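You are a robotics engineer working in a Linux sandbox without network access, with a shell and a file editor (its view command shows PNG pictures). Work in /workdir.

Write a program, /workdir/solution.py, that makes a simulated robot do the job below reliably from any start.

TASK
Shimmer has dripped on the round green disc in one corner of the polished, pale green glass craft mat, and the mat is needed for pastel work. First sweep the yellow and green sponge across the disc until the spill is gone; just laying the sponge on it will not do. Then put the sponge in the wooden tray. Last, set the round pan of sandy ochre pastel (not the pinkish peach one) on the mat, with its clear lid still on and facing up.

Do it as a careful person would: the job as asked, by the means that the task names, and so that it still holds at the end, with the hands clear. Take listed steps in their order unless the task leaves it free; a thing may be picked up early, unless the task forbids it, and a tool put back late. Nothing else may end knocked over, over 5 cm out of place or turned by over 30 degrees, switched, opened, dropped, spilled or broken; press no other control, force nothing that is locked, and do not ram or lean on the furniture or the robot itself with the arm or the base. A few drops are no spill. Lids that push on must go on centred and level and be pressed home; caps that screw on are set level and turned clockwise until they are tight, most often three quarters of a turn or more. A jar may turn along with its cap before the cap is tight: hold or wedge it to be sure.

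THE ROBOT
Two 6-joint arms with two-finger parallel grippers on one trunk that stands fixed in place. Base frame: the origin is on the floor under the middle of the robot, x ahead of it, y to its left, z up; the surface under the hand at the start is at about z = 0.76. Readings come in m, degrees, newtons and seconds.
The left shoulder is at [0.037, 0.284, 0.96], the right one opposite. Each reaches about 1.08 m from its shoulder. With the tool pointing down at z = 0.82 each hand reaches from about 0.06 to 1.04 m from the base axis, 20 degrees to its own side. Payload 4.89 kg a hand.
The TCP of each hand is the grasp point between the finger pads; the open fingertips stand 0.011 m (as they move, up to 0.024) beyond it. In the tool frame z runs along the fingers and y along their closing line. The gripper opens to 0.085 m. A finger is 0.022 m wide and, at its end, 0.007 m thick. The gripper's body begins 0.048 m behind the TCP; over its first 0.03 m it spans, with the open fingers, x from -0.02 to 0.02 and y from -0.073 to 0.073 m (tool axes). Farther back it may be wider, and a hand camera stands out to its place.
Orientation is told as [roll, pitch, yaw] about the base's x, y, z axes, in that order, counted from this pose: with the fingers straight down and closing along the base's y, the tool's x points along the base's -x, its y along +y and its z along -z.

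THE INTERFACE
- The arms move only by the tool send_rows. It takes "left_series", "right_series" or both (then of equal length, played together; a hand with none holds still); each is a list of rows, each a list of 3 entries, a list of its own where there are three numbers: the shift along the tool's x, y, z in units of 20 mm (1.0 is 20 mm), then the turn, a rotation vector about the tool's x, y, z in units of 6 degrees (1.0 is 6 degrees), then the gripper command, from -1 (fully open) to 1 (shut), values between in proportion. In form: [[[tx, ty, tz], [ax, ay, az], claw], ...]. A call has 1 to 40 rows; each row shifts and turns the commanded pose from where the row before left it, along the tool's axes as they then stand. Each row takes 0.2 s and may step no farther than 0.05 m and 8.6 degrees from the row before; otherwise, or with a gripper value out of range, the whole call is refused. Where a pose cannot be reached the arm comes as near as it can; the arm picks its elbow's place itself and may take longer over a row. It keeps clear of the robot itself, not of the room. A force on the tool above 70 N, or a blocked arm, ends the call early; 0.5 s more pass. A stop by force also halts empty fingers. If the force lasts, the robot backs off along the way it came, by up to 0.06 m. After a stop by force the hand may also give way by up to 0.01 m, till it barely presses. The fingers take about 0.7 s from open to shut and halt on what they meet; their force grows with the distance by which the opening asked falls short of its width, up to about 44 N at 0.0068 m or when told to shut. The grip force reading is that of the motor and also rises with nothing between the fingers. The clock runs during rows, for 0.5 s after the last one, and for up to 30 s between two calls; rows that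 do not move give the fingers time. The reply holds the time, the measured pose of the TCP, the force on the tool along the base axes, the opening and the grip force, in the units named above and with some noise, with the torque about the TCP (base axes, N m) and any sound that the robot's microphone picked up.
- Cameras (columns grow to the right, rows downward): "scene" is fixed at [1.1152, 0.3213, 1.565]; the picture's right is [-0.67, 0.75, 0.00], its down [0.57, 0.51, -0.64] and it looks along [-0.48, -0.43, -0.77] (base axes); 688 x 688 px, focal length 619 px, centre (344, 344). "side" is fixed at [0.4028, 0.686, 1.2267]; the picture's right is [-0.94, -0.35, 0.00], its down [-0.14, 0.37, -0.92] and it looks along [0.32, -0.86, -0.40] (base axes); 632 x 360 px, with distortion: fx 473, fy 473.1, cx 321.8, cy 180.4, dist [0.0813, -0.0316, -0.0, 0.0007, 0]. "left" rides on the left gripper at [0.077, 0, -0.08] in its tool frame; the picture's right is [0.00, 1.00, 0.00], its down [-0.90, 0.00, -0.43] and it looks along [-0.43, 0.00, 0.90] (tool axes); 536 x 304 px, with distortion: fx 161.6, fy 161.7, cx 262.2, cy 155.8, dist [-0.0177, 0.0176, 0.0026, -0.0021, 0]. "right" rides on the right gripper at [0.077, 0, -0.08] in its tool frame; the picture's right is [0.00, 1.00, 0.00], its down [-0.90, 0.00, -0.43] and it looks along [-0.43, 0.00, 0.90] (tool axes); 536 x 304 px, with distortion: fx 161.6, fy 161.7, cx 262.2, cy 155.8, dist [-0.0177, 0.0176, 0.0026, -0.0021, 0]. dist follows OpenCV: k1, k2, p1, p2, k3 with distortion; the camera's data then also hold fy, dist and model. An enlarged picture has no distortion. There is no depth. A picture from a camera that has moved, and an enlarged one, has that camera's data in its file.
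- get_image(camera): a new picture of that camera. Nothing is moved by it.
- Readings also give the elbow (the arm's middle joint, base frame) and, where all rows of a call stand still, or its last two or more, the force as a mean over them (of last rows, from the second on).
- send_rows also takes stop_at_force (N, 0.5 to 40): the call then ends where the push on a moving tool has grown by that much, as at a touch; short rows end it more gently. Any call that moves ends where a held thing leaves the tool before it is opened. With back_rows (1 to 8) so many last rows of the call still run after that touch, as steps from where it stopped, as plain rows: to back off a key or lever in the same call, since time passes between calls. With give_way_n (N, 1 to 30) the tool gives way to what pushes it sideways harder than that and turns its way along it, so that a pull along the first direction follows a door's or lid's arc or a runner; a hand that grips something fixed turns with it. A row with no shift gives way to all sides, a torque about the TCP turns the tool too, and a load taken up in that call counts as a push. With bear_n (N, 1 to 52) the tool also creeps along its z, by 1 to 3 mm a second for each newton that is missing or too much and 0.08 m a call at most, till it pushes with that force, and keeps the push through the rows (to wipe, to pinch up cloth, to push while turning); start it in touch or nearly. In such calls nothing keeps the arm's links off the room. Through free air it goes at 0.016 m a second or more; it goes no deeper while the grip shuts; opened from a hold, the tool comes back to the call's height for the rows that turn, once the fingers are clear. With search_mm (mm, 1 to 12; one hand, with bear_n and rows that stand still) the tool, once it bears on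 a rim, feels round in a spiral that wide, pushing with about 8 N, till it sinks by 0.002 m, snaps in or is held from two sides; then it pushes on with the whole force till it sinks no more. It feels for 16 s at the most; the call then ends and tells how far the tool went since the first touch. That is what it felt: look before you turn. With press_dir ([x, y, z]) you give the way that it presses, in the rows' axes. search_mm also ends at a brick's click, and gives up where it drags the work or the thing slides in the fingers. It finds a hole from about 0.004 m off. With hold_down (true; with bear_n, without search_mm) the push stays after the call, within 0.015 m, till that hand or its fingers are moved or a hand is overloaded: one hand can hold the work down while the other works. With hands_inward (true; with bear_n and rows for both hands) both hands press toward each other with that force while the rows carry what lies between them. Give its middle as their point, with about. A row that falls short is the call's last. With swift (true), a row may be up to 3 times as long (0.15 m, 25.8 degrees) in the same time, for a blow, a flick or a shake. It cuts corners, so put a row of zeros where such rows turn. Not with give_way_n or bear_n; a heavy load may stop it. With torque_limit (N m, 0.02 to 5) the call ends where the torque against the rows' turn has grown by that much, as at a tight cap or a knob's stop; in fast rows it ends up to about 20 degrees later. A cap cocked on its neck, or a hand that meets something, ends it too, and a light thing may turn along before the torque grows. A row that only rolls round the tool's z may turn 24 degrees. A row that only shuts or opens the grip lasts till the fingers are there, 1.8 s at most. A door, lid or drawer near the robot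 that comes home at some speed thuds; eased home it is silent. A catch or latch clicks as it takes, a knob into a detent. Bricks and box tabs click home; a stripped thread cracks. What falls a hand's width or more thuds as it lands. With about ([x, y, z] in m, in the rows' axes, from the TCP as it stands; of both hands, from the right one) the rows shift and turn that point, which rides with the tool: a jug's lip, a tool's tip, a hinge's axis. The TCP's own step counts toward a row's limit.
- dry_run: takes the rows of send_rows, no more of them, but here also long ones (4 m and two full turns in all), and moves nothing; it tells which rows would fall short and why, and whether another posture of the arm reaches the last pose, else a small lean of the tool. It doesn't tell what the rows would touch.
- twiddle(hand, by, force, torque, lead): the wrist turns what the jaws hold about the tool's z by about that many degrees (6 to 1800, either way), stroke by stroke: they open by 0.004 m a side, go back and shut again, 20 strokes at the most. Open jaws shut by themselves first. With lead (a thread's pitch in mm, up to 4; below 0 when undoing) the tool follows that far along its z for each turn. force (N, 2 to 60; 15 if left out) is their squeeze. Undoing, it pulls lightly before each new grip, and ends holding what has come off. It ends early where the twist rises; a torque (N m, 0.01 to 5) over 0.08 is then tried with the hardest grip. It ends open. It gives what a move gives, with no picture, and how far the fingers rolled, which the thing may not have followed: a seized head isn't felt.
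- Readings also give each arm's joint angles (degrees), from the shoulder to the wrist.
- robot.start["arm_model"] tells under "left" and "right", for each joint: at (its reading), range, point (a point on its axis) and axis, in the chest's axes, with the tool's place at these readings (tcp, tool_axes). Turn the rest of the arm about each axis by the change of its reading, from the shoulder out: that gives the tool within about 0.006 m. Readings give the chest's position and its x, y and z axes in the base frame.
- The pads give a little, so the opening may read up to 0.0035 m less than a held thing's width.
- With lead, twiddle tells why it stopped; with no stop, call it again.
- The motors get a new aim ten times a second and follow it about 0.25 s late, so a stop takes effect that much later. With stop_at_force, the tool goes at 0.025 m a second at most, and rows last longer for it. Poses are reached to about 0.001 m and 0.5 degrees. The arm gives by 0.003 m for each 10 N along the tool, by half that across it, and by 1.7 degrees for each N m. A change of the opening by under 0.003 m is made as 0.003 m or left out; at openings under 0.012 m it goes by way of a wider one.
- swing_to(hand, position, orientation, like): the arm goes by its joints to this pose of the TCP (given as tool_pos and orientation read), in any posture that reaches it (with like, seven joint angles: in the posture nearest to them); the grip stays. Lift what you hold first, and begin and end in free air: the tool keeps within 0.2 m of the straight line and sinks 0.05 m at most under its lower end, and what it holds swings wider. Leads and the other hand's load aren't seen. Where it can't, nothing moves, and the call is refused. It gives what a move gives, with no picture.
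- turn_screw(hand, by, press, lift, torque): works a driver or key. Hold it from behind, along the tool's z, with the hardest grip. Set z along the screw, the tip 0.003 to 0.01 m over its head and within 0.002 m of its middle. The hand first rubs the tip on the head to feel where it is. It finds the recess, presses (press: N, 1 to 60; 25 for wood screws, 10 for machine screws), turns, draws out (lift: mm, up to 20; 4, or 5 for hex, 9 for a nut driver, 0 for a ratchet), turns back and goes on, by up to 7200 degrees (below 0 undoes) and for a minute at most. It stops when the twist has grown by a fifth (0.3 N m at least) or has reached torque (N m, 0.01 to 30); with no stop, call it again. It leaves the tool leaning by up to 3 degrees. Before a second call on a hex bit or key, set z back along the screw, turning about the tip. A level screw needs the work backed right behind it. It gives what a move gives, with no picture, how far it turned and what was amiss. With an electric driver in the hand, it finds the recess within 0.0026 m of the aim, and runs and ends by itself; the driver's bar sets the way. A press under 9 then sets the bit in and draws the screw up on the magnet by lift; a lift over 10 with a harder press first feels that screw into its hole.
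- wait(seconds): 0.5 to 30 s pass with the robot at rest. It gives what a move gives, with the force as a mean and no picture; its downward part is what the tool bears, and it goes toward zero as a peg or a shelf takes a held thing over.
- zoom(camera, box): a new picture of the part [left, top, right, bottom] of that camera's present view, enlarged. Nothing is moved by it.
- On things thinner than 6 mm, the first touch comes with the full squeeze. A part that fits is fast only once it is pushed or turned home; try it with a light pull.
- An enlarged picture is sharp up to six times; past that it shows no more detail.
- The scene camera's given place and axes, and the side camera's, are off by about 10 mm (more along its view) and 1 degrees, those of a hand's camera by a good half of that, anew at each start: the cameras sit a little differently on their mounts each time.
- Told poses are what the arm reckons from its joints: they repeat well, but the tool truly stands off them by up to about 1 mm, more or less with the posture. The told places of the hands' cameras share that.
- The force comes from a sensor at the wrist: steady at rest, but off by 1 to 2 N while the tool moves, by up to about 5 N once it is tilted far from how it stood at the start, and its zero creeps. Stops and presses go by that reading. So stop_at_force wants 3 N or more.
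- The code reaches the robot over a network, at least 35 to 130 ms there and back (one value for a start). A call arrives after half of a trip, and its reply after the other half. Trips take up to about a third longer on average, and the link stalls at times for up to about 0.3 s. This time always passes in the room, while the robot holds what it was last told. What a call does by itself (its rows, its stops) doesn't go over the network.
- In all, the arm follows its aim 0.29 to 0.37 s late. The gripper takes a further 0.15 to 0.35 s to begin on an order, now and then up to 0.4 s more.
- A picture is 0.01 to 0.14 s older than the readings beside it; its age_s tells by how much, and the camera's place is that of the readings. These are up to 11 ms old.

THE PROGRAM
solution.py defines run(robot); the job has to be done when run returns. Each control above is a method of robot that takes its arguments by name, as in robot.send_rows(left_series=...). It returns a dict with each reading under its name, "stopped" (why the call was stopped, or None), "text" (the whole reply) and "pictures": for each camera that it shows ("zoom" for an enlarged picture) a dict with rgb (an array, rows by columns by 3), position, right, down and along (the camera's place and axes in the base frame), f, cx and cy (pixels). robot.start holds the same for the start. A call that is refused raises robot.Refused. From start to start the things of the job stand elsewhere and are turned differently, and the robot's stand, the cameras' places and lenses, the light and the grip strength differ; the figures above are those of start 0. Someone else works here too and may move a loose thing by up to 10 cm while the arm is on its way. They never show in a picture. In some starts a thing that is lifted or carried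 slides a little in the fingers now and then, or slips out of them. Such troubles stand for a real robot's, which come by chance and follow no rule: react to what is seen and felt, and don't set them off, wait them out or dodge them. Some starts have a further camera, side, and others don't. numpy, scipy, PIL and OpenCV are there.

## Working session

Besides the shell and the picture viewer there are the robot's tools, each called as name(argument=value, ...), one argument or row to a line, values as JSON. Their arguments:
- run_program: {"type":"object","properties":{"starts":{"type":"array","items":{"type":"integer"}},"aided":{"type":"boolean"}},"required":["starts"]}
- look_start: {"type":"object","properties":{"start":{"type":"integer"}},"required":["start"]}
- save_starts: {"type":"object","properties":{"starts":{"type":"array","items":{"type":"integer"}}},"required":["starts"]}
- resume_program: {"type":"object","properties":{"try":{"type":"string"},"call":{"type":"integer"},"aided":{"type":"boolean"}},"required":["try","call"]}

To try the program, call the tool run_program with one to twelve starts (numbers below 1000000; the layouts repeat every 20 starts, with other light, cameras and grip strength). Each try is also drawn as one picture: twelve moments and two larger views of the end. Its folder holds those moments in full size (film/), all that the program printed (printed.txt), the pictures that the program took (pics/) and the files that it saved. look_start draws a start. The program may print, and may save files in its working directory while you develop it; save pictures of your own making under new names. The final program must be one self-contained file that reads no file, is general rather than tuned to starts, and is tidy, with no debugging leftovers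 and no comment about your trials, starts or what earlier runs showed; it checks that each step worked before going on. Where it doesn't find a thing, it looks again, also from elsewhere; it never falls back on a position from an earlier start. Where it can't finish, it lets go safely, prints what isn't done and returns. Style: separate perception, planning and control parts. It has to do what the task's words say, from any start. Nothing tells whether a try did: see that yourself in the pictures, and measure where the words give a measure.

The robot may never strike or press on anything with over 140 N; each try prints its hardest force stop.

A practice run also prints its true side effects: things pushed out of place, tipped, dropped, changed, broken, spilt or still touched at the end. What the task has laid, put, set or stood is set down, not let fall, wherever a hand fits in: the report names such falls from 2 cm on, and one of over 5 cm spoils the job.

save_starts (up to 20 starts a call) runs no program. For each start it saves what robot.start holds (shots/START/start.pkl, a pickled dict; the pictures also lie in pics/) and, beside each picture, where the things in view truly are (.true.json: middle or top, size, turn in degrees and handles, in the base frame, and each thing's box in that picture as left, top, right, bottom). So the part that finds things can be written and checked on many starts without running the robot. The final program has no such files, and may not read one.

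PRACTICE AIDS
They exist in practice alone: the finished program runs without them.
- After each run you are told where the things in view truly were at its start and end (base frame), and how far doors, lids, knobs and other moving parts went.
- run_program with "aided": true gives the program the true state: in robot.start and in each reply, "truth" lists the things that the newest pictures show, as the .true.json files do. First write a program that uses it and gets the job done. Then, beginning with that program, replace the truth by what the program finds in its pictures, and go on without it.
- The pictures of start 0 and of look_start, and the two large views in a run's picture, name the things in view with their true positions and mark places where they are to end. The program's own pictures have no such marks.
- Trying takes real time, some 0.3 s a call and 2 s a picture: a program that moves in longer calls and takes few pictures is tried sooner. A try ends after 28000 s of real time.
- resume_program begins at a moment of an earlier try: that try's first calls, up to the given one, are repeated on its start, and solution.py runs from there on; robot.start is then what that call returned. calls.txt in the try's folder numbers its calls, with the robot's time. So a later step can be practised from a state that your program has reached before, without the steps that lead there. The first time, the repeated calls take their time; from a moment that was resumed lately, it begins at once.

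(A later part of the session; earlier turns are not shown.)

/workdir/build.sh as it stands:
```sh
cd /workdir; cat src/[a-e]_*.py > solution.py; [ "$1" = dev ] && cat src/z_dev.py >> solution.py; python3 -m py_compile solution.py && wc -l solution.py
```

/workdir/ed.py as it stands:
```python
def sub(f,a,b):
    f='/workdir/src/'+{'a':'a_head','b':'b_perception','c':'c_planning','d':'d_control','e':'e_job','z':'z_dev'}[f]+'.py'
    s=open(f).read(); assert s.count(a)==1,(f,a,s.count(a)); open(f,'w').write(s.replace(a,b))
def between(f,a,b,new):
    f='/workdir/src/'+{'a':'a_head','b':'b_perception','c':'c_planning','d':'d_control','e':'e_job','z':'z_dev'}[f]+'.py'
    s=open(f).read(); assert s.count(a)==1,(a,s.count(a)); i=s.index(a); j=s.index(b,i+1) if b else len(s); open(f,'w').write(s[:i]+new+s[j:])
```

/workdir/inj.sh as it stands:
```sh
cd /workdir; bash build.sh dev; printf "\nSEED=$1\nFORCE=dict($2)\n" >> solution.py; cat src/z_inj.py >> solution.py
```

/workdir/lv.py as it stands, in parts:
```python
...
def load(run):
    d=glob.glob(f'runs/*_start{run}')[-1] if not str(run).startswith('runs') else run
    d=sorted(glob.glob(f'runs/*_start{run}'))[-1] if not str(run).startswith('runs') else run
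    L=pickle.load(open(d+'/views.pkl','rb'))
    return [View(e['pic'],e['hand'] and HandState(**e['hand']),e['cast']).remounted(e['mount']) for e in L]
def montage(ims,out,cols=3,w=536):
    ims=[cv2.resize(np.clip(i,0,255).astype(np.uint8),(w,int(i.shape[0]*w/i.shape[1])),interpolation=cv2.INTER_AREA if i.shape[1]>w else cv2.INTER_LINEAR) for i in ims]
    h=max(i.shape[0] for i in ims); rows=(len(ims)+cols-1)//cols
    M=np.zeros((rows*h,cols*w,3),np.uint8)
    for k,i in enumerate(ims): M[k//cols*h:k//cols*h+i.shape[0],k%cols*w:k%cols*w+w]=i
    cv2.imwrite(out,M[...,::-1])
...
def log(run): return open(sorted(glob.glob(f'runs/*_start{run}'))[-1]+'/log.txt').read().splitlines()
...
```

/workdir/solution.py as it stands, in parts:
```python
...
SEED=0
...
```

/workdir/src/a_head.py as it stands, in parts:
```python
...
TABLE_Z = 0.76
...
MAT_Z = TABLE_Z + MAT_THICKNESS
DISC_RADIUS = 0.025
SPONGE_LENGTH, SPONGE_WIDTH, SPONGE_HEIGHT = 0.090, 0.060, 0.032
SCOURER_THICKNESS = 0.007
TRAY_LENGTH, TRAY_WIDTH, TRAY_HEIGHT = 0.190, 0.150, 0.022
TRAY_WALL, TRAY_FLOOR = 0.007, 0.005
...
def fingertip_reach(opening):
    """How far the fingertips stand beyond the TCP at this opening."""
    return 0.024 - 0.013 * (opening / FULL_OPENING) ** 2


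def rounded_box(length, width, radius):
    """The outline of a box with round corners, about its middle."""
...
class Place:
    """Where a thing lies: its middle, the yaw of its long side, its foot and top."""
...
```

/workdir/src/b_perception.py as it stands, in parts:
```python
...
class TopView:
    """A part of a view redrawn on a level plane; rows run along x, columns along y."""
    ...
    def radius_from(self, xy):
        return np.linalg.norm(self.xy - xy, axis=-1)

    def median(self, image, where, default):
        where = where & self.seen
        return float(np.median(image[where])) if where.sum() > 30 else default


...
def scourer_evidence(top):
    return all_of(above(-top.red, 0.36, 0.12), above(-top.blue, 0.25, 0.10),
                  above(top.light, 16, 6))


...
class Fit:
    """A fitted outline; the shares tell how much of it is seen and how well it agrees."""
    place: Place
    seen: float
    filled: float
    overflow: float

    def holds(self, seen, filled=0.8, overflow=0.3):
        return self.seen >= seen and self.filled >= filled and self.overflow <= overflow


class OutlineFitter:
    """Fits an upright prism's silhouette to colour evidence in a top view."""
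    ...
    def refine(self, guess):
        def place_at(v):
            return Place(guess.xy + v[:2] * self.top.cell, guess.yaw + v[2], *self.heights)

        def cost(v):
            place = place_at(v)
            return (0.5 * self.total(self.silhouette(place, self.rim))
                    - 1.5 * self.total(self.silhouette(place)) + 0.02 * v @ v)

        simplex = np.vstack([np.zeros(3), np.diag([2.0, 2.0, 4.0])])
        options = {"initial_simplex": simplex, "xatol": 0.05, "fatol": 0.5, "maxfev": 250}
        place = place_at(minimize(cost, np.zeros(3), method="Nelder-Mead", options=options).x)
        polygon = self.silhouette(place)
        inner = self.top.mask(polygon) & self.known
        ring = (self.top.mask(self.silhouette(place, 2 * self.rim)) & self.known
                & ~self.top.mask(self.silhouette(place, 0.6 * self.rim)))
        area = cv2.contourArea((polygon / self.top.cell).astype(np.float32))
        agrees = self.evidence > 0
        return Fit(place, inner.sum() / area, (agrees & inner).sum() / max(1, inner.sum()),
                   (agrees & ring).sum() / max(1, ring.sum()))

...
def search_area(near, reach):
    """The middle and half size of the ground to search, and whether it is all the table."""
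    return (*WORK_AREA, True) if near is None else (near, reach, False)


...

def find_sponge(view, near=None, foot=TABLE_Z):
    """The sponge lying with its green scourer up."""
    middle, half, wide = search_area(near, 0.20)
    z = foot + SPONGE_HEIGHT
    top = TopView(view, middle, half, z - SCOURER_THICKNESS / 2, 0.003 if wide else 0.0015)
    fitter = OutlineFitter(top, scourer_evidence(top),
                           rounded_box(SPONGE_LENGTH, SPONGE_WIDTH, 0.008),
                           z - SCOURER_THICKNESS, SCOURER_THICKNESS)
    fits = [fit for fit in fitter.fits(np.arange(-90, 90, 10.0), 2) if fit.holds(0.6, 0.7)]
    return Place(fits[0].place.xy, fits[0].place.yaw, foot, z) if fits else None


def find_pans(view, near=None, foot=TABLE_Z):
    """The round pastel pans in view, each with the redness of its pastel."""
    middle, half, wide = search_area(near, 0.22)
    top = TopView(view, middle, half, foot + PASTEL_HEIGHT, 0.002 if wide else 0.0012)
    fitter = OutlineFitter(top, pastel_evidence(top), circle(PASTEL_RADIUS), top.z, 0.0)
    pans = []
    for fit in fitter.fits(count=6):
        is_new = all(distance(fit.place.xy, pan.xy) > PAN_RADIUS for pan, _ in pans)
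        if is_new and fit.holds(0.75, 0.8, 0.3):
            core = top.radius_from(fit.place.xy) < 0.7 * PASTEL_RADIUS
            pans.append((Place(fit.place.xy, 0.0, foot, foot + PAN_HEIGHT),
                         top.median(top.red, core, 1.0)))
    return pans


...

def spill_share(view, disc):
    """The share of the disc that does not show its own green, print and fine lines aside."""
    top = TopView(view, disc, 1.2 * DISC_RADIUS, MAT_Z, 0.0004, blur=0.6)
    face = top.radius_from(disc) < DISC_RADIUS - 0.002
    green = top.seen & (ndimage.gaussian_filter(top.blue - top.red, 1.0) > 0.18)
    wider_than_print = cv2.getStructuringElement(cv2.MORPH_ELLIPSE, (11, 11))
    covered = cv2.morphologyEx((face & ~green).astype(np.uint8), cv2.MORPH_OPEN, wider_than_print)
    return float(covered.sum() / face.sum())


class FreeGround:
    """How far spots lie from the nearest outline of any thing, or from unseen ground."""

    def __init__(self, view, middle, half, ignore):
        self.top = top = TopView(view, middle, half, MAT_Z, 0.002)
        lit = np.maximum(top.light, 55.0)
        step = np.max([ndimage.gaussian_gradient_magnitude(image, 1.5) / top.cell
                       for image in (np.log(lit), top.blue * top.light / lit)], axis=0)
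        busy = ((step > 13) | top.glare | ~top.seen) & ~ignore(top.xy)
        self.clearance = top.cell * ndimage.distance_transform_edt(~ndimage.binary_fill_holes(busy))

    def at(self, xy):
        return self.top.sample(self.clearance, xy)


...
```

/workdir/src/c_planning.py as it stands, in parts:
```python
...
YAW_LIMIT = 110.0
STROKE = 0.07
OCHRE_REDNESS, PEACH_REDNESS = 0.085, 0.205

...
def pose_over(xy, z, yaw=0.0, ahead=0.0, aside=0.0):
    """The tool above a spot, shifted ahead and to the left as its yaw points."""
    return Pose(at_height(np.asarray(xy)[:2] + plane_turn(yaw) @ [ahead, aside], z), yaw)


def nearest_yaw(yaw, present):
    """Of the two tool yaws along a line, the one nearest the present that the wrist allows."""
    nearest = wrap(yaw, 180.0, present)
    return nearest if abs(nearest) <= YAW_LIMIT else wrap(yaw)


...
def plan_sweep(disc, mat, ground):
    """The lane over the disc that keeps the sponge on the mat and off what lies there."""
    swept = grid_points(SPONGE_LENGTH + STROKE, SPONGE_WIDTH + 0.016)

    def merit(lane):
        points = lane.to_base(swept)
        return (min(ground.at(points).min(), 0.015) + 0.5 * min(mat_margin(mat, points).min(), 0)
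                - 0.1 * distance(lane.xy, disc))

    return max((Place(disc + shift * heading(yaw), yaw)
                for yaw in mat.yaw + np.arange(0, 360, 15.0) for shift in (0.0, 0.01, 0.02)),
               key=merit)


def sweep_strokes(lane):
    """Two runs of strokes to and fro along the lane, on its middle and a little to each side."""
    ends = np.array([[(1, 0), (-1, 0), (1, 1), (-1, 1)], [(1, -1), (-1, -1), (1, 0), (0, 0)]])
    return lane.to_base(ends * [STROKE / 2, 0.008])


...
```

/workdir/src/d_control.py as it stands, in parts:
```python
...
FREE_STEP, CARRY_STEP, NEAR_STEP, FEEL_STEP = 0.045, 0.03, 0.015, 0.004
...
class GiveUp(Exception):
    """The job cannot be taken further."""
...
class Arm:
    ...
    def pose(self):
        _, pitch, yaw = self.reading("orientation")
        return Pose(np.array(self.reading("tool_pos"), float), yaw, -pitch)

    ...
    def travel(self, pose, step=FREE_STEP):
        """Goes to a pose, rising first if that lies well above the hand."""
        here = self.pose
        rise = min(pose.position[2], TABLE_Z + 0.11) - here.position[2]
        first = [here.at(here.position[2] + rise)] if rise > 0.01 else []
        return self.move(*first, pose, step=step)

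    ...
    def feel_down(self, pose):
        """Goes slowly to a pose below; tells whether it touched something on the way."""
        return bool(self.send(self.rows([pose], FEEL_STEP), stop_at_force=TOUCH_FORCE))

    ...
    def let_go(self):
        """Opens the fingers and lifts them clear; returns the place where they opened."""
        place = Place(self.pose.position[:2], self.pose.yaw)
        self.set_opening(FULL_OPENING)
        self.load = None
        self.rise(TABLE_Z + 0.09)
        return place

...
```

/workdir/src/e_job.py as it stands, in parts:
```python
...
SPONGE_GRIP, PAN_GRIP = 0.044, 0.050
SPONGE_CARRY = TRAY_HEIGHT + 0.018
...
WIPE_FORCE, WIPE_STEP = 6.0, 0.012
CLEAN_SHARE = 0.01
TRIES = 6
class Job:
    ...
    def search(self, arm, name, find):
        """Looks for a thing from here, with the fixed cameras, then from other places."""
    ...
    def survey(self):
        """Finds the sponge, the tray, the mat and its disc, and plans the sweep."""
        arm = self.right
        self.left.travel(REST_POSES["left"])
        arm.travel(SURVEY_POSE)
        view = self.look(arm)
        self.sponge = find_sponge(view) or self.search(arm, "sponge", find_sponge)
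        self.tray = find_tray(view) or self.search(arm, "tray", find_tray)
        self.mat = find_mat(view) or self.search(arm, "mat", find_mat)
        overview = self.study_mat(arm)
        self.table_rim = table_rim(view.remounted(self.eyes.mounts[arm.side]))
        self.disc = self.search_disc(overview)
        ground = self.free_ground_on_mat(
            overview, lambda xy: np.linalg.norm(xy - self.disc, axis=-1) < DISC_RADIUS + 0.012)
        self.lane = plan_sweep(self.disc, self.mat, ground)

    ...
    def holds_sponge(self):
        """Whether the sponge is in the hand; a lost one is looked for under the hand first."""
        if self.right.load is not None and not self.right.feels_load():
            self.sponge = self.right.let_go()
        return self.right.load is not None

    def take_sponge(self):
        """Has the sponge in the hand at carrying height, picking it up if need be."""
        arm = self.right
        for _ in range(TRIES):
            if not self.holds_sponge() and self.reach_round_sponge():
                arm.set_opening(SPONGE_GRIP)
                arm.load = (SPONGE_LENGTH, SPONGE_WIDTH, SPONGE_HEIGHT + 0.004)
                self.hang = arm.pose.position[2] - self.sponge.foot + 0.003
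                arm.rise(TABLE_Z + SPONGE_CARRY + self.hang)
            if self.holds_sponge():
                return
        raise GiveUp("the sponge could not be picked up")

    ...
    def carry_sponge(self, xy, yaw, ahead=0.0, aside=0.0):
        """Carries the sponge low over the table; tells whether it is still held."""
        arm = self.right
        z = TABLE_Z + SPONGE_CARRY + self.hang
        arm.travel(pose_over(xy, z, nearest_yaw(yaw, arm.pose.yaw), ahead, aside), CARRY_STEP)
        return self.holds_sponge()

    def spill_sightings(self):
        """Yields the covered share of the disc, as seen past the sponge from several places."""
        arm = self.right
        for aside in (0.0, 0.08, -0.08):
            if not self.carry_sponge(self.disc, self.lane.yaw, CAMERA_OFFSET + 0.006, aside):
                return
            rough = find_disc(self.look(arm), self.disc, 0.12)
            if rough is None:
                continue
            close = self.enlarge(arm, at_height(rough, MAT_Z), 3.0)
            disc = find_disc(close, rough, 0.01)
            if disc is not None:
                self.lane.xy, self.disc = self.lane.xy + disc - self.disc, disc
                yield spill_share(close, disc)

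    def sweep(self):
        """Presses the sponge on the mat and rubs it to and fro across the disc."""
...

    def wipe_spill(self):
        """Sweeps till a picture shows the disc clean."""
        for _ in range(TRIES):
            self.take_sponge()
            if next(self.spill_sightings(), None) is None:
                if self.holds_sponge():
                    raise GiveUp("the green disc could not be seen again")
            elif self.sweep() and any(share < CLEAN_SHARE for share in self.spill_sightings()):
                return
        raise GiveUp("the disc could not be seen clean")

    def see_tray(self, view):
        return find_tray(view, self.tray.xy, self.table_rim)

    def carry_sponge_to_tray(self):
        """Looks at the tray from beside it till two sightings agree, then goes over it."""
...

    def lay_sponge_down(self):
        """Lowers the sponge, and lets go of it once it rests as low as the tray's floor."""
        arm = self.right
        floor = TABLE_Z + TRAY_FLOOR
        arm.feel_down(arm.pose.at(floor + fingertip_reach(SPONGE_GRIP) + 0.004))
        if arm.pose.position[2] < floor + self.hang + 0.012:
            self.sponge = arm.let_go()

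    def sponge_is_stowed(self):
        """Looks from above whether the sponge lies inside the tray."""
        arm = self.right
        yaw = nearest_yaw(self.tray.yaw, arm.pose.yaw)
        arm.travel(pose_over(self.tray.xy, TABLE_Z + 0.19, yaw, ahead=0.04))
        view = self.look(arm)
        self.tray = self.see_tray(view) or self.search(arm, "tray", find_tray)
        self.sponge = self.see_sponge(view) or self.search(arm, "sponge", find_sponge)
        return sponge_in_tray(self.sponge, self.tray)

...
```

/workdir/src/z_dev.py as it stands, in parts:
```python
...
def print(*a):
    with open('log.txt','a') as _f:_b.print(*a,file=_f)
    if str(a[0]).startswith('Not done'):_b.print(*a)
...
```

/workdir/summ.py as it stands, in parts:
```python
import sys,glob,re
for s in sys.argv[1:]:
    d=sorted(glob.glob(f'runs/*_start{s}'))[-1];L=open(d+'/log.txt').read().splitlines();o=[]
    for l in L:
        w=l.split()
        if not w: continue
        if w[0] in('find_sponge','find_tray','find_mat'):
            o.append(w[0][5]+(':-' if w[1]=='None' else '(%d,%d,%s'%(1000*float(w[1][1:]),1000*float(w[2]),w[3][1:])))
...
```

```bash
cd /workdir
python3 summ.py 20 23 25 | sed 's/ m([^ ]*//g'; grep -A30 DROP runs/009_start20/log.txt | cut -c1-135 | head -22; python3 - <<'EOF'
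from lv import *
V=load(20);print(len(V));montage([V[k].rgb for k in (-7,-6,-2,-1)],'v/a.png',2,536)
EOF
```

```text
20 s(604,67,-68) <FAKEsp> t(537,-447,54) <FAKEtr> s(603,68,-65) <FAKEsp> s(602,69,-66) <FAKEsp> s:- s(617,74,-70) <FAKEsp> s(617,75,-69) s(616,75,-70) s(616,75,-69) SP0.79 SP0.00 t(534,-432,52) <FAKEtr> <DROPcarry_sponge[0.4943,-0.3575,0.838]> t(536,-432,52) <FAKEtr> s(490,-350,52) s:- s(513,-351,53) s:- s:- s(510,-351,53) s:- s:- s(497,-360,62) s:- s:- s(511,-349,52) s:- s:- s(501,-363,52) s(491,-359,-39) s:- s:- s(508,-355,50) s:- Not done: putting the sponge in the tray; setting the ochre pan on the mat (the sponge could not be picked up).
23 s(358,-43,-26) <FAKEsp> t(387,-297,-18) <FAKEtr> s(356,-37,-26) s(355,-36,-26) s(355,-37,-27) s(354,-36,-26) SP0.79 SP0.00 <DROPcarry_sponge[0.4995,-0.2235,0.8386]> t(381,-285,-18) s:- s:- s(528,-230,-55) s(525,-223,-55) s(525,-224,-55) s(524,-223,-55) t(384,-282,-19) t(386,-281,-19) s(384,-282,-18) p(848,228|.08) <FAKEpan> p(850,226|.08) <FAKEpan> yaw-10 p <FAKEpan> p(850,226|.09) p(850,227|.08)(940,233|.21) yaw0 p(850,227|.08) p(848,227|.08) p(766,34|.07)
25 s(369,-39,-24) <FAKEsp> t(357,-209,17) s(370,-37,-25) <FAKEsp> s(369,-37,-25) <FAKEsp> s(370,-39,-26) <FAKEsp> s(370,-38,-25) s(369,-38,-25) s(369,-39,-25) s(369,-39,-25) <DROPcarry_sponge[0.4697,-0.1416,0.8375]> s(475,-138,-58) s(473,-143,-57) s(474,-142,-56) s(475,-146,-52) SP0.80 SP0.07 SP0.08 SP0.06 SP0.07 SP0.04 SP0.05 SP0.02 SP0.04 SP0.03 SP0.04 SP0.00 t(373,-199,18) t(374,-197,18) s(367,-207,18) p(799,181|.09) <FAKEpan> p(800,180|.09)(893,186|.21) p(800,179|.09)(894,187|.21) yaw0 p(801,179|.09) p(800,179|.09) <DROPcarry_pan[0.7734,0.1103,0.8069]> p(781,140|.08)(892,184|.21) p(780,140|.08)(893,187|.21) yaw0 p(781,139|.08) p(780,140|.09) p(723,-6|.08)
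   DROP carry_sponge [0.4943, -0.3575, 0.838]
t83.2 r holds_sponge 2 [0.4943, -0.3575, 0.8381] [-0.1, -0.3, 52.0] F [0.3, 0.0, 0.0] op 0.0851 0.0  
t84.2 r holds_sponge 1 [0.494, -0.3575, 0.8493] [-0.1, -0.3, 52.0] F [0.4, 0.4, -0.3] op 0.0851 0.1  
t86.2 r sponge_is_stowed 6 [0.6147, -0.4318, 0.9497] [0.2, 0.1, 52.0] F [0.7, 0.5, -0.1] op 0.0851 0.1  
    find_tray (0.5364 -0.4323 y52) view 17
   FAKE tr
    find_sponge (0.4907 -0.3500 y52) view 17
t88.2 r reach_round_sponge 4 [0.5092, -0.3263, 0.9023] [-0.2, 0.2, 51.5] F [0.2, 0.2, -0.7] op 0.0851 0.1  
    find_sponge None view 18
    find_sponge (0.5130 -0.3518 y53) view 19
t90.0 r reach_round_sponge 2 [0.5133, -0.3515, 0.8272] [0.2, -0.2, 52.9] F [0.6, -0.3, -0.6] op 0.0851 0.1  
    find_sponge None view 20
t91.7 r reach_round_sponge 3 [0.5312, -0.3274, 0.9021] [0.0, -0.1, 52.9] F [0.2, 0.1, -0.1] op 0.0851 0.0  
    find_sponge None view 21
    find_sponge (0.5102 -0.3517 y53) view 22
t93.6 r reach_round_sponge 2 [0.5098, -0.3524, 0.8269] [0.0, 0.2, 52.4] F [0.3, 0.0, 0.6] op 0.0851 0.0  
    find_sponge None view 23
t95.3 r reach_round_sponge 3 [0.528, -0.3273, 0.9017] [-0.1, -0.2, 52.4] F [0.6, 0.1, 0.1] op 0.0851 0.1  
    find_sponge None view 24
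    find_sponge (0.4972 -0.3607 y62) view 25
t97.1 r reach_round_sponge 2 [0.4973, -0.3618, 0.8277] [0.1, 0.0, 61.5] F [0.3, -0.1, -0.3] op 0.0851 0.0  
    find_sponge None view 26
37
```

View /workdir/v/a.png

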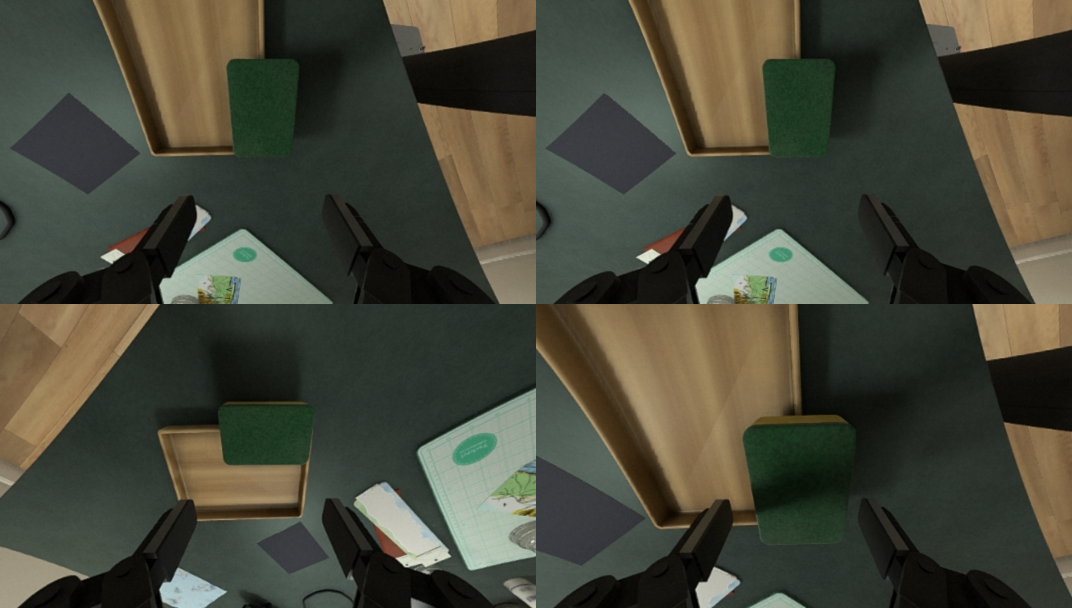

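```bash
cd /workdir && grep -A62 DROP runs/009_start25/log.txt | grep -v find_disc | cut -c1-135 | head -36; grep spill_share runs/009_start25/log.txt | tr -d '\n'; python3 - <<'EOF'
from lv import *
V=load(25);ks=[int(l.split()[-1]) for l in log(25) if 'spill_share' in l]
montage([V[k].rgb for k in (ks[0]-2,ks[0]-1,ks[1],ks[-3],ks[-2],ks[-1])],'v/a.png',3,536)
EOF
```

```text
   DROP carry_sponge [0.4697, -0.1416, 0.8375]
t44.8 r holds_sponge 2 [0.4697, -0.1416, 0.8375] [-0.1, 0.0, -52.9] F [0.2, 0.6, 0.1] op 0.0847 0.0  
t45.6 r holds_sponge 1 [0.4695, -0.1416, 0.8503] [-0.1, 0.0, -52.9] F [0.4, 0.6, -0.4] op 0.0847 0.1  
t46.8 r reach_round_sponge 3 [0.4884, -0.1653, 0.9017] [-0.1, 0.1, -52.9] F [-0.2, 0.7, -0.5] op 0.0847 0.1  
    find_sponge (0.4753 -0.1386 y-58) view 12
t48.0 r reach_round_sponge 2 [0.4751, -0.1381, 0.8269] [0.3, -0.2, -57.2] F [0.8, 0.1, -0.6] op 0.0847 0.0  
    find_sponge (0.4738 -0.1431 y-57) view 13
t49.0 r reach_round_sponge 1 [0.4745, -0.1438, 0.8273] [-0.3, 0.0, -56.7] F [0.4, 0.6, 0.8] op 0.0847 0.1  
    find_sponge (0.4741 -0.1426 y-56) view 14
t51.6 r reach_round_sponge 9 [0.4734, -0.1428, 0.7939] [0.3, -0.1, -56.2] F [0.3, -0.1, 0.0] op 0.0847 0.1 {'stop_at_force': 4.0} 
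    find_sponge (0.4750 -0.1465 y-52) view 15
t53.6 r take_sponge 2 [0.4752, -0.1426, 0.803] [-0.2, -0.8, -56.3] F [-0.7, -2.2, 21.3] op 0.0467 10.0  
t54.8 r take_sponge 3 [0.4736, -0.1435, 0.8364] [0.5, 0.1, -56.3] F [0.9, -0.3, -0.4] op 0.0452 5.1  
t56.8 r carry_sponge 7 [0.6104, -0.2833, 0.8467] [-0.2, 0.2, -90.6] F [0.7, 0.5, 0.2] op 0.0452 5.1  
    spill_share 0.805 view 17
t58.5 r carry_sponge 4 [0.6105, -0.1799, 0.8453] [0.2, -0.4, -90.7] F [0.3, 0.8, -0.3] op 0.0452 5.6  
t59.5 r sweep 2 [0.6106, -0.18, 0.8232] [-0.2, -0.1, -90.7] F [1.2, -0.3, -0.5] op 0.0452 5.0  
t61.8 r sweep 9 [0.6109, -0.1798, 0.7998] [0.3, -0.3, -90.7] F [0.6, 0.3, 1.3] op 0.0455 6.0 {'stop_at_force': 4.0} stopped in row 9 (r
t67.2 r sweep 24 [0.6032, -0.2144, 0.7928] [0.1, 0.1, -90.5] F [0.5, 4.1, 5.3] op 0.0455 7.1 {'bear_n': 6.0} 
t72.7 r sweep 24 [0.6114, -0.1806, 0.7884] [0.1, 0.1, -90.6] F [1.1, 3.3, 5.7] op 0.0455 6.5 {'bear_n': 6.0} 
t74.1 r sweep 4 [0.6114, -0.1825, 0.8439] [-0.4, 0.0, -90.7] F [1.0, 0.4, -0.6] op 0.0452 5.8  
t75.5 r carry_sponge 4 [0.6101, -0.2835, 0.8461] [0.0, 0.0, -90.7] F [0.7, 0.3, -0.4] op 0.0452 5.5  
    spill_share 0.077 view 19
t77.0 r carry_sponge 3 [0.6903, -0.2848, 0.8463] [-0.2, -0.1, -90.7] F [0.0, -0.3, -0.4] op 0.0452 5.7  
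    spill_share 0.086 view 21
t79.0 r carry_sponge 6 [0.5289, -0.2821, 0.8455] [0.3, -0.1, -90.7] F [0.3, -0.3, -0.3] op 0.0452 5.9  
    spill_share 0.060 view 23
t80.5 r carry_sponge 3 [0.6109, -0.2852, 0.8456] [-0.2, 0.3, -90.7] F [-0.1, -0.6, -0.3] op 0.0452 5.6  
    spill_share 0.077 view 25
t82.1 r carry_sponge 4 [0.6109, -0.1814, 0.8458] [0.3, -0.3, -90.7] F [0.1, -0.8, -1.0] op 0.0452 5.4  
t83.1 r sweep 2 [0.611, -0.1815, 0.8228] [-0.2, -0.1, -90.7] F [0.3, 0.1, 0.2] op 0.0452 5.6  
t85.6 r sweep 9 [0.6112, -0.1811, 0.7973] [-0.1, -0.1, -90.7] F [-0.2, 0.8, 1.6] op 0.0455 6.1 {'stop_at_force': 4.0} stopped in row 9 
t91.0 r sweep 24 [0.6032, -0.2149, 0.7918] [0.4, 0.1, -90.5] F [0.3, 4.1, 6.0] op 0.0455 6.5 {'bear_n': 6.0} 
t96.4 r sweep 24 [0.6109, -0.1808, 0.7882] [0.1, 0.2, -90.6] F [-0.2, 3.0, 5.2] op 0.0455 6.3 {'bear_n': 6.0} 
t97.9 r sweep 4 [0.6113, -0.1822, 0.8437] [-0.5, -0.1, -90.6] F [-0.4, -0.3, -0.6] op 0.0452 6.0  
t99.3 r carry_sponge 4 [0.6095, -0.2842, 0.8456] [0.0, -0.1, -90.6] F [0.7, 0.2, -0.7] op 0.0452 5.4  
    spill_share 0.805 view 17    spill_share 0.077 view 19    spill_share 0.086 view 21    spill_share 0.060 view 23    spill_share 0.077 view 25    spill_share 0.045 view 27    spill_share 0.054 view 29    spill_share 0.024 view 31    spill_share 0.046 view 33    spill_share 0.038 view 35    spill_share 0.047 view 37    spill_share 0.009 view 39
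```

View /workdir/v/a.png

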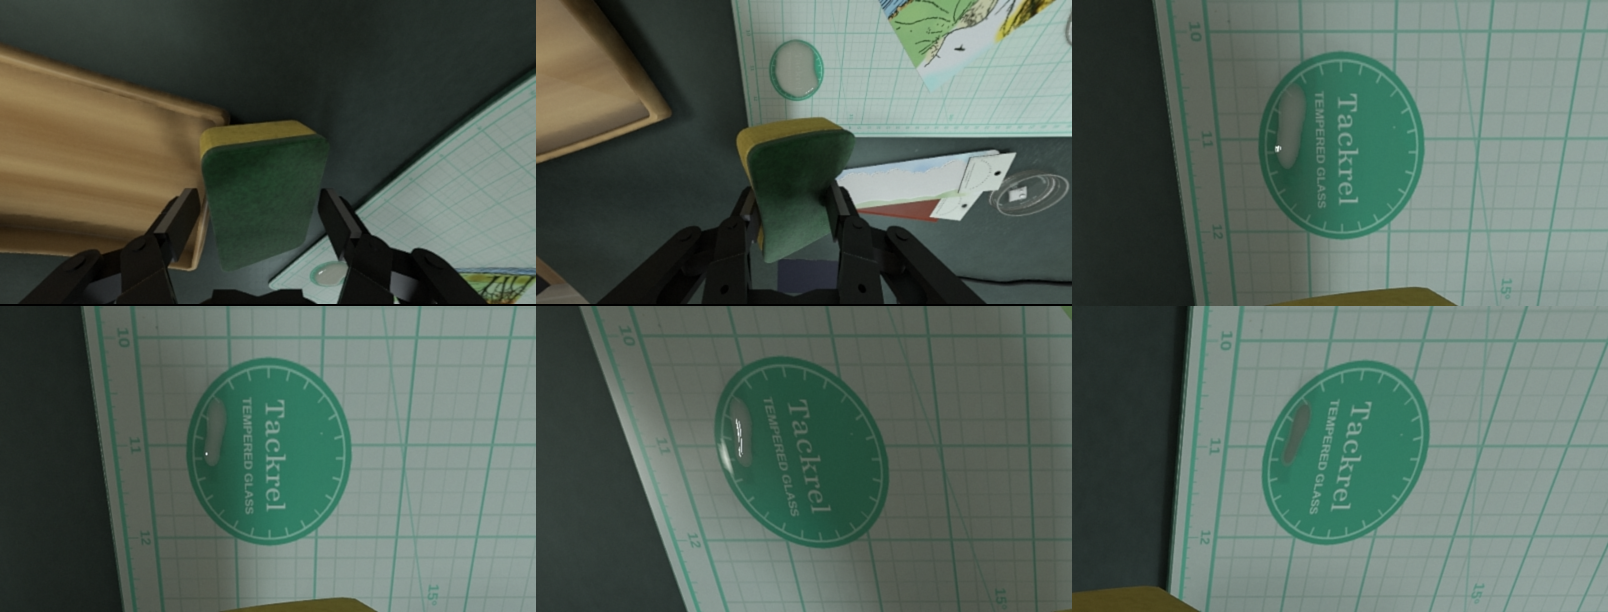

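```bash
cd /workdir && cp -r runs/009_start25 runs/keep_residue && cat > t7.py <<'EOF'
from lv import *
import re,os
def items():
    for d in sorted(glob.glob('runs/00[689]_start*')):
        V=load(d);L=open(d+'/log.txt').read().splitlines()
        for i,l in enumerate(L):
            if 'spill_share' in l:
                k=int(l.split()[-1]); m=re.search(r'\[(.*?), (.*?)\]',L[i-1]); disc=np.array([float(m[1]),float(m[2])])
                if l.split()[1]!='None' and float(l.split()[1])>0.5: continue
                top = TopView(V[k], disc, 1.2 * DISC_RADIUS, MAT_Z, 0.0004, blur=0.6)
                yield d[-2:]+'.'+str(k),ndimage.gaussian_filter(top.blue - top.red, 1.0),top.radius_from(disc),V[k],disc
I=list(items());pickle.dump(I,open('spill.pkl','wb'))
EOF
python3 t7.py; cat > t10.py <<'EOF'
from lv import *
I=pickle.load(open('spill.pkl','rb'));ims=[]
for n,g,r,v,d in I:
    face=r<DISC_RADIUS-0.002; o=[]
    for k in (7,9,11):
        c=cv2.morphologyEx(np.where(r<DISC_RADIUS-0.0005,g,1).astype(np.float32),cv2.MORPH_CLOSE,cv2.getStructuringElement(cv2.MORPH_ELLIPSE,(k,k)))
        o.append('%.2f'%(c[face].min()/np.median(c[face])))
    print(n,'%.2f'%np.median(g[face]),*o,end=' | ')
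    if n.startswith('25') or n[:2] in('36','40','41'): ims.append(np.dstack([g*400]*3))
montage(ims,'v/a.png',8,160)
EOF
python3 t10.py
```

```text
33.11 0.59 0.57 0.71 0.80 | 34.11 0.56 0.63 0.77 0.84 | 35.11 0.55 0.58 0.71 0.80 | 36.11 0.46 0.56 0.71 0.73 | 36.13 0.36 -0.03 -0.02 -0.02 | 36.15 0.58 0.59 0.69 0.82 | 37.13 0.57 0.58 0.72 0.80 | 38.11 0.57 0.61 0.74 0.82 | 39.11 0.46 0.57 0.72 0.77 | 40.14 0.44 0.57 0.70 0.74 | 40.16 0.37 -0.03 -0.03 -0.02 | 40.18 0.58 0.52 0.65 0.74 | 41.13 0.44 0.60 0.72 0.76 | 42.13 0.56 0.60 0.76 0.82 | 43.11 0.46 0.53 0.70 0.75 | 44.11 0.56 0.61 0.73 0.81 | 45.11 0.46 0.55 0.69 0.74 | 46.11 0.47 0.63 0.74 0.82 | 47.11 0.49 0.59 0.75 0.75 | 48.11 0.47 0.60 0.72 0.71 | 49.11 0.43 0.50 0.65 0.71 | 50.11 0.56 0.64 0.74 0.80 | 51.11 0.46 0.59 0.74 0.78 | 52.11 0.56 0.63 0.74 0.83 | 53.11 0.56 0.65 0.76 0.84 | 54.11 0.55 0.66 0.77 0.85 | 20.15 0.45 0.57 0.70 0.71 | 21.20 0.63 0.62 0.75 0.86 | 21.22 0.61 0.64 0.77 0.83 | 22.17 0.63 0.56 0.70 0.81 | 22.19 0.64 0.56 0.73 0.80 | 23.12 0.45 0.60 0.72 0.77 | 24.17 0.60 0.60 0.74 0.82 | 24.19 0.62 0.58 0.71 0.80 | 25.19 0.47 -0.08 -0.06 -0.04 | 25.21 0.35 -0.12 -0.10 -0.07 | 25.23 0.55 0.02 0.04 0.06 | 25.25 0.50 -0.07 -0.05 -0.04 | 25.27 0.57 -0.03 0.00 0.06 | 25.29 0.41 -0.05 -0.02 0.03 | 25.31 0.61 0.08 0.13 0.21 | 25.33 0.55 -0.03 0.00 0.05 | 25.35 0.56 0.01 0.05 0.10 | 25.37 0.42 -0.03 0.01 0.08 | 25.39 0.60 0.12 0.18 0.31 | 26.14 0.48 0.58 0.73 0.77 | 26.16 0.53 0.59 0.74 0.81 | 28.14 0.47 0.49 0.62 0.72 | 
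```

View /workdir/v/a.png

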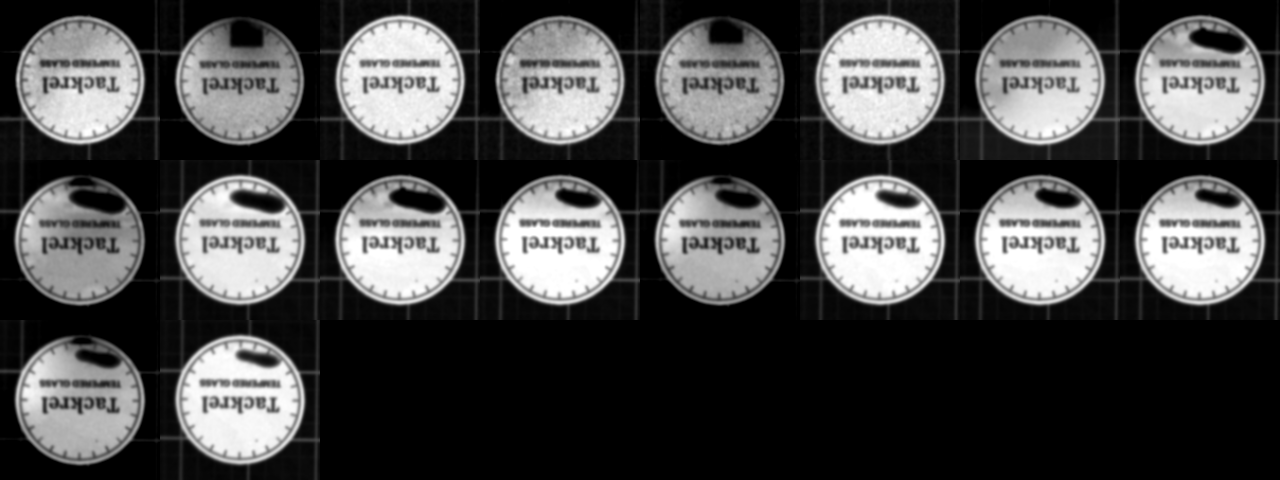

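```bash
cd /workdir && python3 - <<'EOF'
from ed import *
between('b','def spill_share','class FreeGround','''def spill_share(view, disc):
    """The share of the disc that does not show its own green, print and fine lines aside."""
    top = TopView(view, disc, 1.2 * DISC_RADIUS, MAT_Z, 0.0004, blur=0.6)
    radius = top.radius_from(disc)
    green = np.where(top.seen, ndimage.gaussian_filter(top.blue - top.red, 1.0), 0.0)
    green = np.where(radius < DISC_RADIUS - 0.0005, green, 1.0).astype(np.float32)
    wider_than_print = cv2.getStructuringElement(cv2.MORPH_ELLIPSE, (9, 9))
    face = cv2.morphologyEx(green, cv2.MORPH_CLOSE, wider_than_print)[radius < DISC_RADIUS - 0.002]
    return float(np.mean(face < 0.48 * max(np.median(face), 0.35)))


''')
sub('b','''    place: Place
    seen: float
''','''    place: Place
    score: float
    seen: float
''')
sub('b','''        place = place_at(minimize(cost, np.zeros(3), method="Nelder-Mead", options=options).x)
''','''        best = minimize(cost, np.zeros(3), method="Nelder-Mead", options=options)
        place = place_at(best.x)
''')
sub('b','''        return Fit(place, inner.sum() / area, (agrees & inner).sum() / max(1, inner.sum()),
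''','''        return Fit(place, -best.fun, inner.sum() / area,
                   (agrees & inner).sum() / max(1, inner.sum()),
''')
between('b','def find_sponge','def find_pans','''def find_sponge(view, near=None, foot=TABLE_Z):
    """The sponge lying with its green scourer up; from close by, its size tells if it lies raised."""
    middle, half, wide = search_area(near, 0.20)
    foam = SPONGE_HEIGHT - SCOURER_THICKNESS
    top = TopView(view, middle, half, foot + foam, 0.003 if wide else 0.0015)
    outline = rounded_box(SPONGE_LENGTH, SPONGE_WIDTH, 0.008)
    fits = []
    for lift in [0.0] if wide else np.linspace(0.0, TABLE_Z + TRAY_HEIGHT - foot, 3):
        fitter = OutlineFitter(top, scourer_evidence(top), outline, foot + lift + foam,
                               SCOURER_THICKNESS)
        fits += [fit for fit in fitter.fits(np.arange(-90, 90, 10.0), 2) if fit.holds(0.6, 0.7)]
    if not fits:
        return None
    scourer = max(fits, key=lambda fit: fit.score).place
    return Place(scourer.xy, scourer.yaw, scourer.top - SPONGE_HEIGHT, scourer.top)


''')
sub('c','STROKE = 0.07\n','STROKE, SIDE_STEP = 0.07, 0.012\n')
sub('c','SPONGE_WIDTH + 0.016','SPONGE_WIDTH + 2 * SIDE_STEP')
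sub('c','[STROKE / 2, 0.008]','[STROKE / 2, SIDE_STEP]')
sub('e','CLEAN_SHARE = 0.01','CLEAN_SHARE = 0.001')
between('e','    def wipe_spill(self):','    def see_tray','''    def wipe_spill(self):
        """Sweeps till a picture shows the disc clean; if some is left, grips the sponge anew."""
        for _ in range(TRIES):
            self.take_sponge()
            if next(self.spill_sightings(), None) is None:
                if self.holds_sponge():
                    raise GiveUp("the green disc could not be seen again")
            elif self.sweep():
                if any(share < CLEAN_SHARE for share in self.spill_sightings()):
                    return
                if self.carry_sponge(self.lane.xy, self.lane.yaw):
                    self.lay_sponge_down(MAT_Z, leeway=0.03)
        raise GiveUp("the disc could not be seen clean")

''')
between('e','    def lay_sponge_down(self):','    def sponge_is_stowed','')
sub('e','''    def spill_sightings(self):''','''    def lay_sponge_down(self, floor, leeway):
        """Lowers the sponge till it rests; lets go unless that is well above the floor."""
        arm = self.right
        arm.feel_down(arm.pose.at(floor + fingertip_reach(SPONGE_GRIP) + 0.002))
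        if arm.pose.position[2] < floor + self.hang + leeway:
            self.sponge = arm.let_go()

    def spill_sightings(self):''')
sub('e','''        for _ in range(TRIES):
            self.take_sponge()
            if self.carry_sponge_to_tray():
                self.lay_sponge_down()
''','''        for attempt in range(TRIES):
            self.take_sponge()
            if self.carry_sponge_to_tray():
                self.lay_sponge_down(TABLE_Z + TRAY_FLOOR, leeway=0.01 + 0.004 * attempt)
''')
sub('e','''        arm = self.right
        z = TABLE_Z + SPONGE_CARRY + self.hang
        arm.travel(pose_over(xy, z, nearest_yaw(yaw, arm.pose.yaw), ahead, aside), CARRY_STEP)
''','''        arm = self.right
        if self.holds_sponge():
            z = TABLE_Z + SPONGE_CARRY + self.hang
            arm.travel(pose_over(xy, z, nearest_yaw(yaw, arm.pose.yaw), ahead, aside), CARRY_STEP)
''')
EOF
bash build.sh; cat > t10.py <<'EOF'
from lv import *
import time
I=pickle.load(open('spill.pkl','rb'))
print([(n,round(x,3)) for n,g,r,v,d in I if (x:=spill_share(v,d))>0], len(I))
import re
for d in sorted(glob.glob('runs/00[689]_start*')):
    V=load(d);L=open(d+'/log.txt').read().splitlines();o=[];last=None
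    for l in L:
        if 'find_sponge' in l:
            w=l.split();k=int(w[-1])
            if w[1]!='None': last=np.array([float(w[1][1:]),float(w[2])])
            if k==0 or V[k].hand is None: continue
            t=time.time();f=find_sponge(V[k],last,TABLE_Z);t=time.time()-t
            o.append('-' if f is None else '%d'%round(1000*(f.foot-TABLE_Z)))
    print(d[-2:],','.join(o),end=' | ')
print(t)
EOF
python3 t10.py
```

```text
1175 solution.py
[('36.13', 0.09), ('40.16', 0.081), ('25.19', 0.085), ('25.21', 0.104), ('25.23', 0.071), ('25.25', 0.088), ('25.27', 0.059), ('25.29', 0.074), ('25.31', 0.042), ('25.33', 0.059), ('25.35', 0.052), ('25.37', 0.07), ('25.39', 0.036)] 48
33 11,11,0,11 | 34 11,11,0,11 | 35 22,11,0,11 | 36 11,0,0,11 | 37 11,11,0,11 | 38 11,11,0 | 39 11,11,0,11 | 40 11,0,0,11 | 41 11,11,0,11 | 42 11,0,0,11 | 43 11,0,0,11 | 44 11,11,0,11 | 45 22,11,0,11 | 46 11,11,0,11 | 47 22,11,0,11 | 48 11,11,0,11 | 49 11,11,0,11 | 50 11,11,0,11 | 51 22,11,0,11 | 52 11,0,0,11 | 53 22,11,0,11 | 54 11,11,0,11 | 20 11,11,-,11,11,0,0,22,22,22,22,22,22,22,22,22,11,22,22,22,22,22,22,22,22,22,22 | 21 11,11,0,11,0,0,11,11,0,11,11,0,11 | 22 11,11,11,11,11,0,11,11,0,11 | 23 11,11,11,0,-,-,11,0,0,11 | 24 11,11,11,11,11,0,11,11,11,11 | 25 11,0,-,11,22,11,0,11,11,11,0,11 | 26 11,11,0,11,11,11,11 | 28 11,-,11,11,11,0,-,-,11,11,0,11 | 0.23934054374694824
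```

```bash
cd /workdir && python3 - <<'EOF'
from ed import *
sub('b','    score: float\n','')
sub('b','''        best = minimize(cost, np.zeros(3), method="Nelder-Mead", options=options)
        place = place_at(best.x)
''','''        place = place_at(minimize(cost, np.zeros(3), method="Nelder-Mead", options=options).x)
''')
sub('b','''        return Fit(place, -best.fun, inner.sum() / area,
                   (agrees & inner).sum() / max(1, inner.sum()),
''','''        return Fit(place, inner.sum() / area, (agrees & inner).sum() / max(1, inner.sum()),
''')
between('b','def find_sponge','def find_pans','''def find_sponge(view, near=None, foot=TABLE_Z):
    """The sponge lying scourer up, on the ground or, if it looks too large for that, on a rim."""
    middle, half, wide = search_area(near, 0.20)
    outline = rounded_box(SPONGE_LENGTH, SPONGE_WIDTH, 0.008)
    for base in (foot, TABLE_Z + 0.6 * TRAY_HEIGHT, TABLE_Z + TRAY_HEIGHT):
        z = base + SPONGE_HEIGHT
        top = TopView(view, middle, half, z - SCOURER_THICKNESS / 2, 0.003 if wide else 0.0015)
        fitter = OutlineFitter(top, scourer_evidence(top), outline, z - SCOURER_THICKNESS,
                               SCOURER_THICKNESS)
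        for fit in fitter.fits(np.arange(-90, 90, 10.0), 2):
            if fit.holds(0.6, 0.7):
                return Place(fit.place.xy, fit.place.yaw, base, z)
    return None


''')
EOF
bash build.sh; python3 t10.py | tail -1 | cut -c300-; python3 summ.py 21 22 24 26 28 | sed 's/ m([^ ]*//g'
```

```text
1170 solution.py
0,0,13,13,13,13,13,13,13,13,13,13,13,13,13,13,0,13,13,13,13 | 21 0,0,0,0,0,0,0,0,0,0,0,0,0 | 22 0,0,0,0,0,0,0,0,0,0 | 23 0,0,0,0,-,-,0,0,0,0 | 24 0,0,0,0,0,0,0,0,0,0 | 25 0,0,0,0,0,0,0,0,0,0,0,0 | 26 0,0,0,0,0,0,0 | 28 0,-,0,0,0,0,-,-,0,0,0,0 | 0.07402157783508301
21 s(459,226,-69) <FAKEsp> t(388,-318,-36) s(458,215,-70) <FAKEsp> s(457,216,-71) <FAKEsp> s(458,217,-71) s(459,215,-70) s(459,216,-70) s(458,216,-70) SP0.80 <DROPcarry_sponge[0.6619,-0.1821,0.839]> s(664,-183,-90) s(665,-183,-91) s(654,-169,1) s(665,-182,-91) s(664,-182,-90) s(665,-184,-89) SP0.00 SP0.00 t(389,-319,-36) t(389,-319,-36) s(388,-318,-36) p(849,278|.08) <FAKEpan> p(848,275|.08) <FAKEpan> yaw0 p(847,274|.08) <FAKEpan> p p(849,275|.08) p(850,276|.08)(943,283|.20) yaw0 p(850,276|.08) p(849,276|.08) p(768,84|.07)
22 s(450,134,10) <FAKEsp> t(481,-288,-77) <FAKEtr> s(452,128,11) <FAKEsp> s(451,129,11) <FAKEsp> s(450,128,12) s(451,128,11) s(450,128,10) s(450,128,10) SP0.77 <DROPcarry_sponge[0.7104,-0.1167,0.8396]> s(709,-135,-90) s(708,-135,-90) s(708,-135,-90) SP0.00 SP0.00 t(460,-283,13) t(483,-298,-76) t(482,-293,-76) t(483,-298,-77) s(483,-293,-76) p(902,175|.07) <FAKEpan> p(902,175|.07) <FAKEpan> yaw0 p p(902,174|.07) p(901,175|.07)(994,180|.20) yaw0 p(902,175|.07) p(900,175|.07) <DROPcarry_pan[0.8514,0.0571,0.808]> p(855,65|.07) yaw0 p(855,66|.06) p(856,66|.06) p(822,-14|.06)
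24 s(302,-61,46) <FAKEsp> t(461,-26,-80) <FAKEtr> s(302,-66,45) <FAKEsp> s(301,-67,45) <FAKEsp> s(300,-67,46) s(299,-70,46) s(299,-70,46) s(299,-70,46) SP0.78 <DROPcarry_sponge[0.6111,-0.1168,0.8398]> s(611,-116,-91) s(612,-117,-90) s(611,-117,-91) SP0.00 SP0.00 t(437,-14,12) <FAKEtr> t(459,-32,-79) t(461,-33,-79) t(460,-31,-79) s(462,-33,-80) p(798,177|.08) <FAKEpan> p(802,177|.08) <FAKEpan> yaw-30 p(802,177|.08) p(802,176|.08)(893,182|.21) yaw0 p(802,176|.08) p(800,176|.09) p(730,-13|.07)
26 s(605,-47,-88) t(441,-207,3) <FAKEtr> s(612,-54,-87) s(612,-54,-87) s(612,-53,-87) SP0.80 <DROPcarry_sponge[0.7111,-0.1793,0.8398]> s(711,-182,-89) s(710,-181,-90) s(710,-180,-90) SP0.00 SP0.00 t:- t:- t(464,-212,1) <FAKEtr> t(399,-215,2) <FAKEtr> t:- t:- t:- t(454,-214,3) t(454,-213,2) t(452,-211,3) s(455,-211,2) p(899,177|.08) <FAKEpan> p(902,177|.07)(992,183|.20) p(901,176|.08)(993,183|.21) yaw0 p(902,176|.08) p(900,175|.08) p(839,-6|.07)
28 s(413,245,-46) <FAKEsp> t(398,44,-60) s(413,249,-46) <FAKEsp> s:- s(413,249,-47) s(412,249,-46) s(412,250,-47) s(411,250,-47) SP0.79 SP0.00 <DROPcarry_sponge[0.567,0.0174,0.8385]> t(397,49,-60) s:- s:- s(596,-5,-72) s(576,-6,-71) s(576,-6,-72) s(576,-6,-72) t(396,48,-61) t(397,49,-60) s(396,48,-60) p(850,277|.09) <FAKEpan> p(851,277|.09)(944,284|.21) <FAKEpan> yaw0 p <FAKEpan> p(850,277|.09)(944,284|.21) p(851,277|.09)(944,283|.21) yaw0 p(851,277|.09) p(850,277|.09) <DROPcarry_pan[0.8083,0.1747,0.8074]> p(818,209|.09) p(820,210|.09)(944,282|.21) yaw0 p(822,209|.09) p(820,210|.09) p(770,86|.08)
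```

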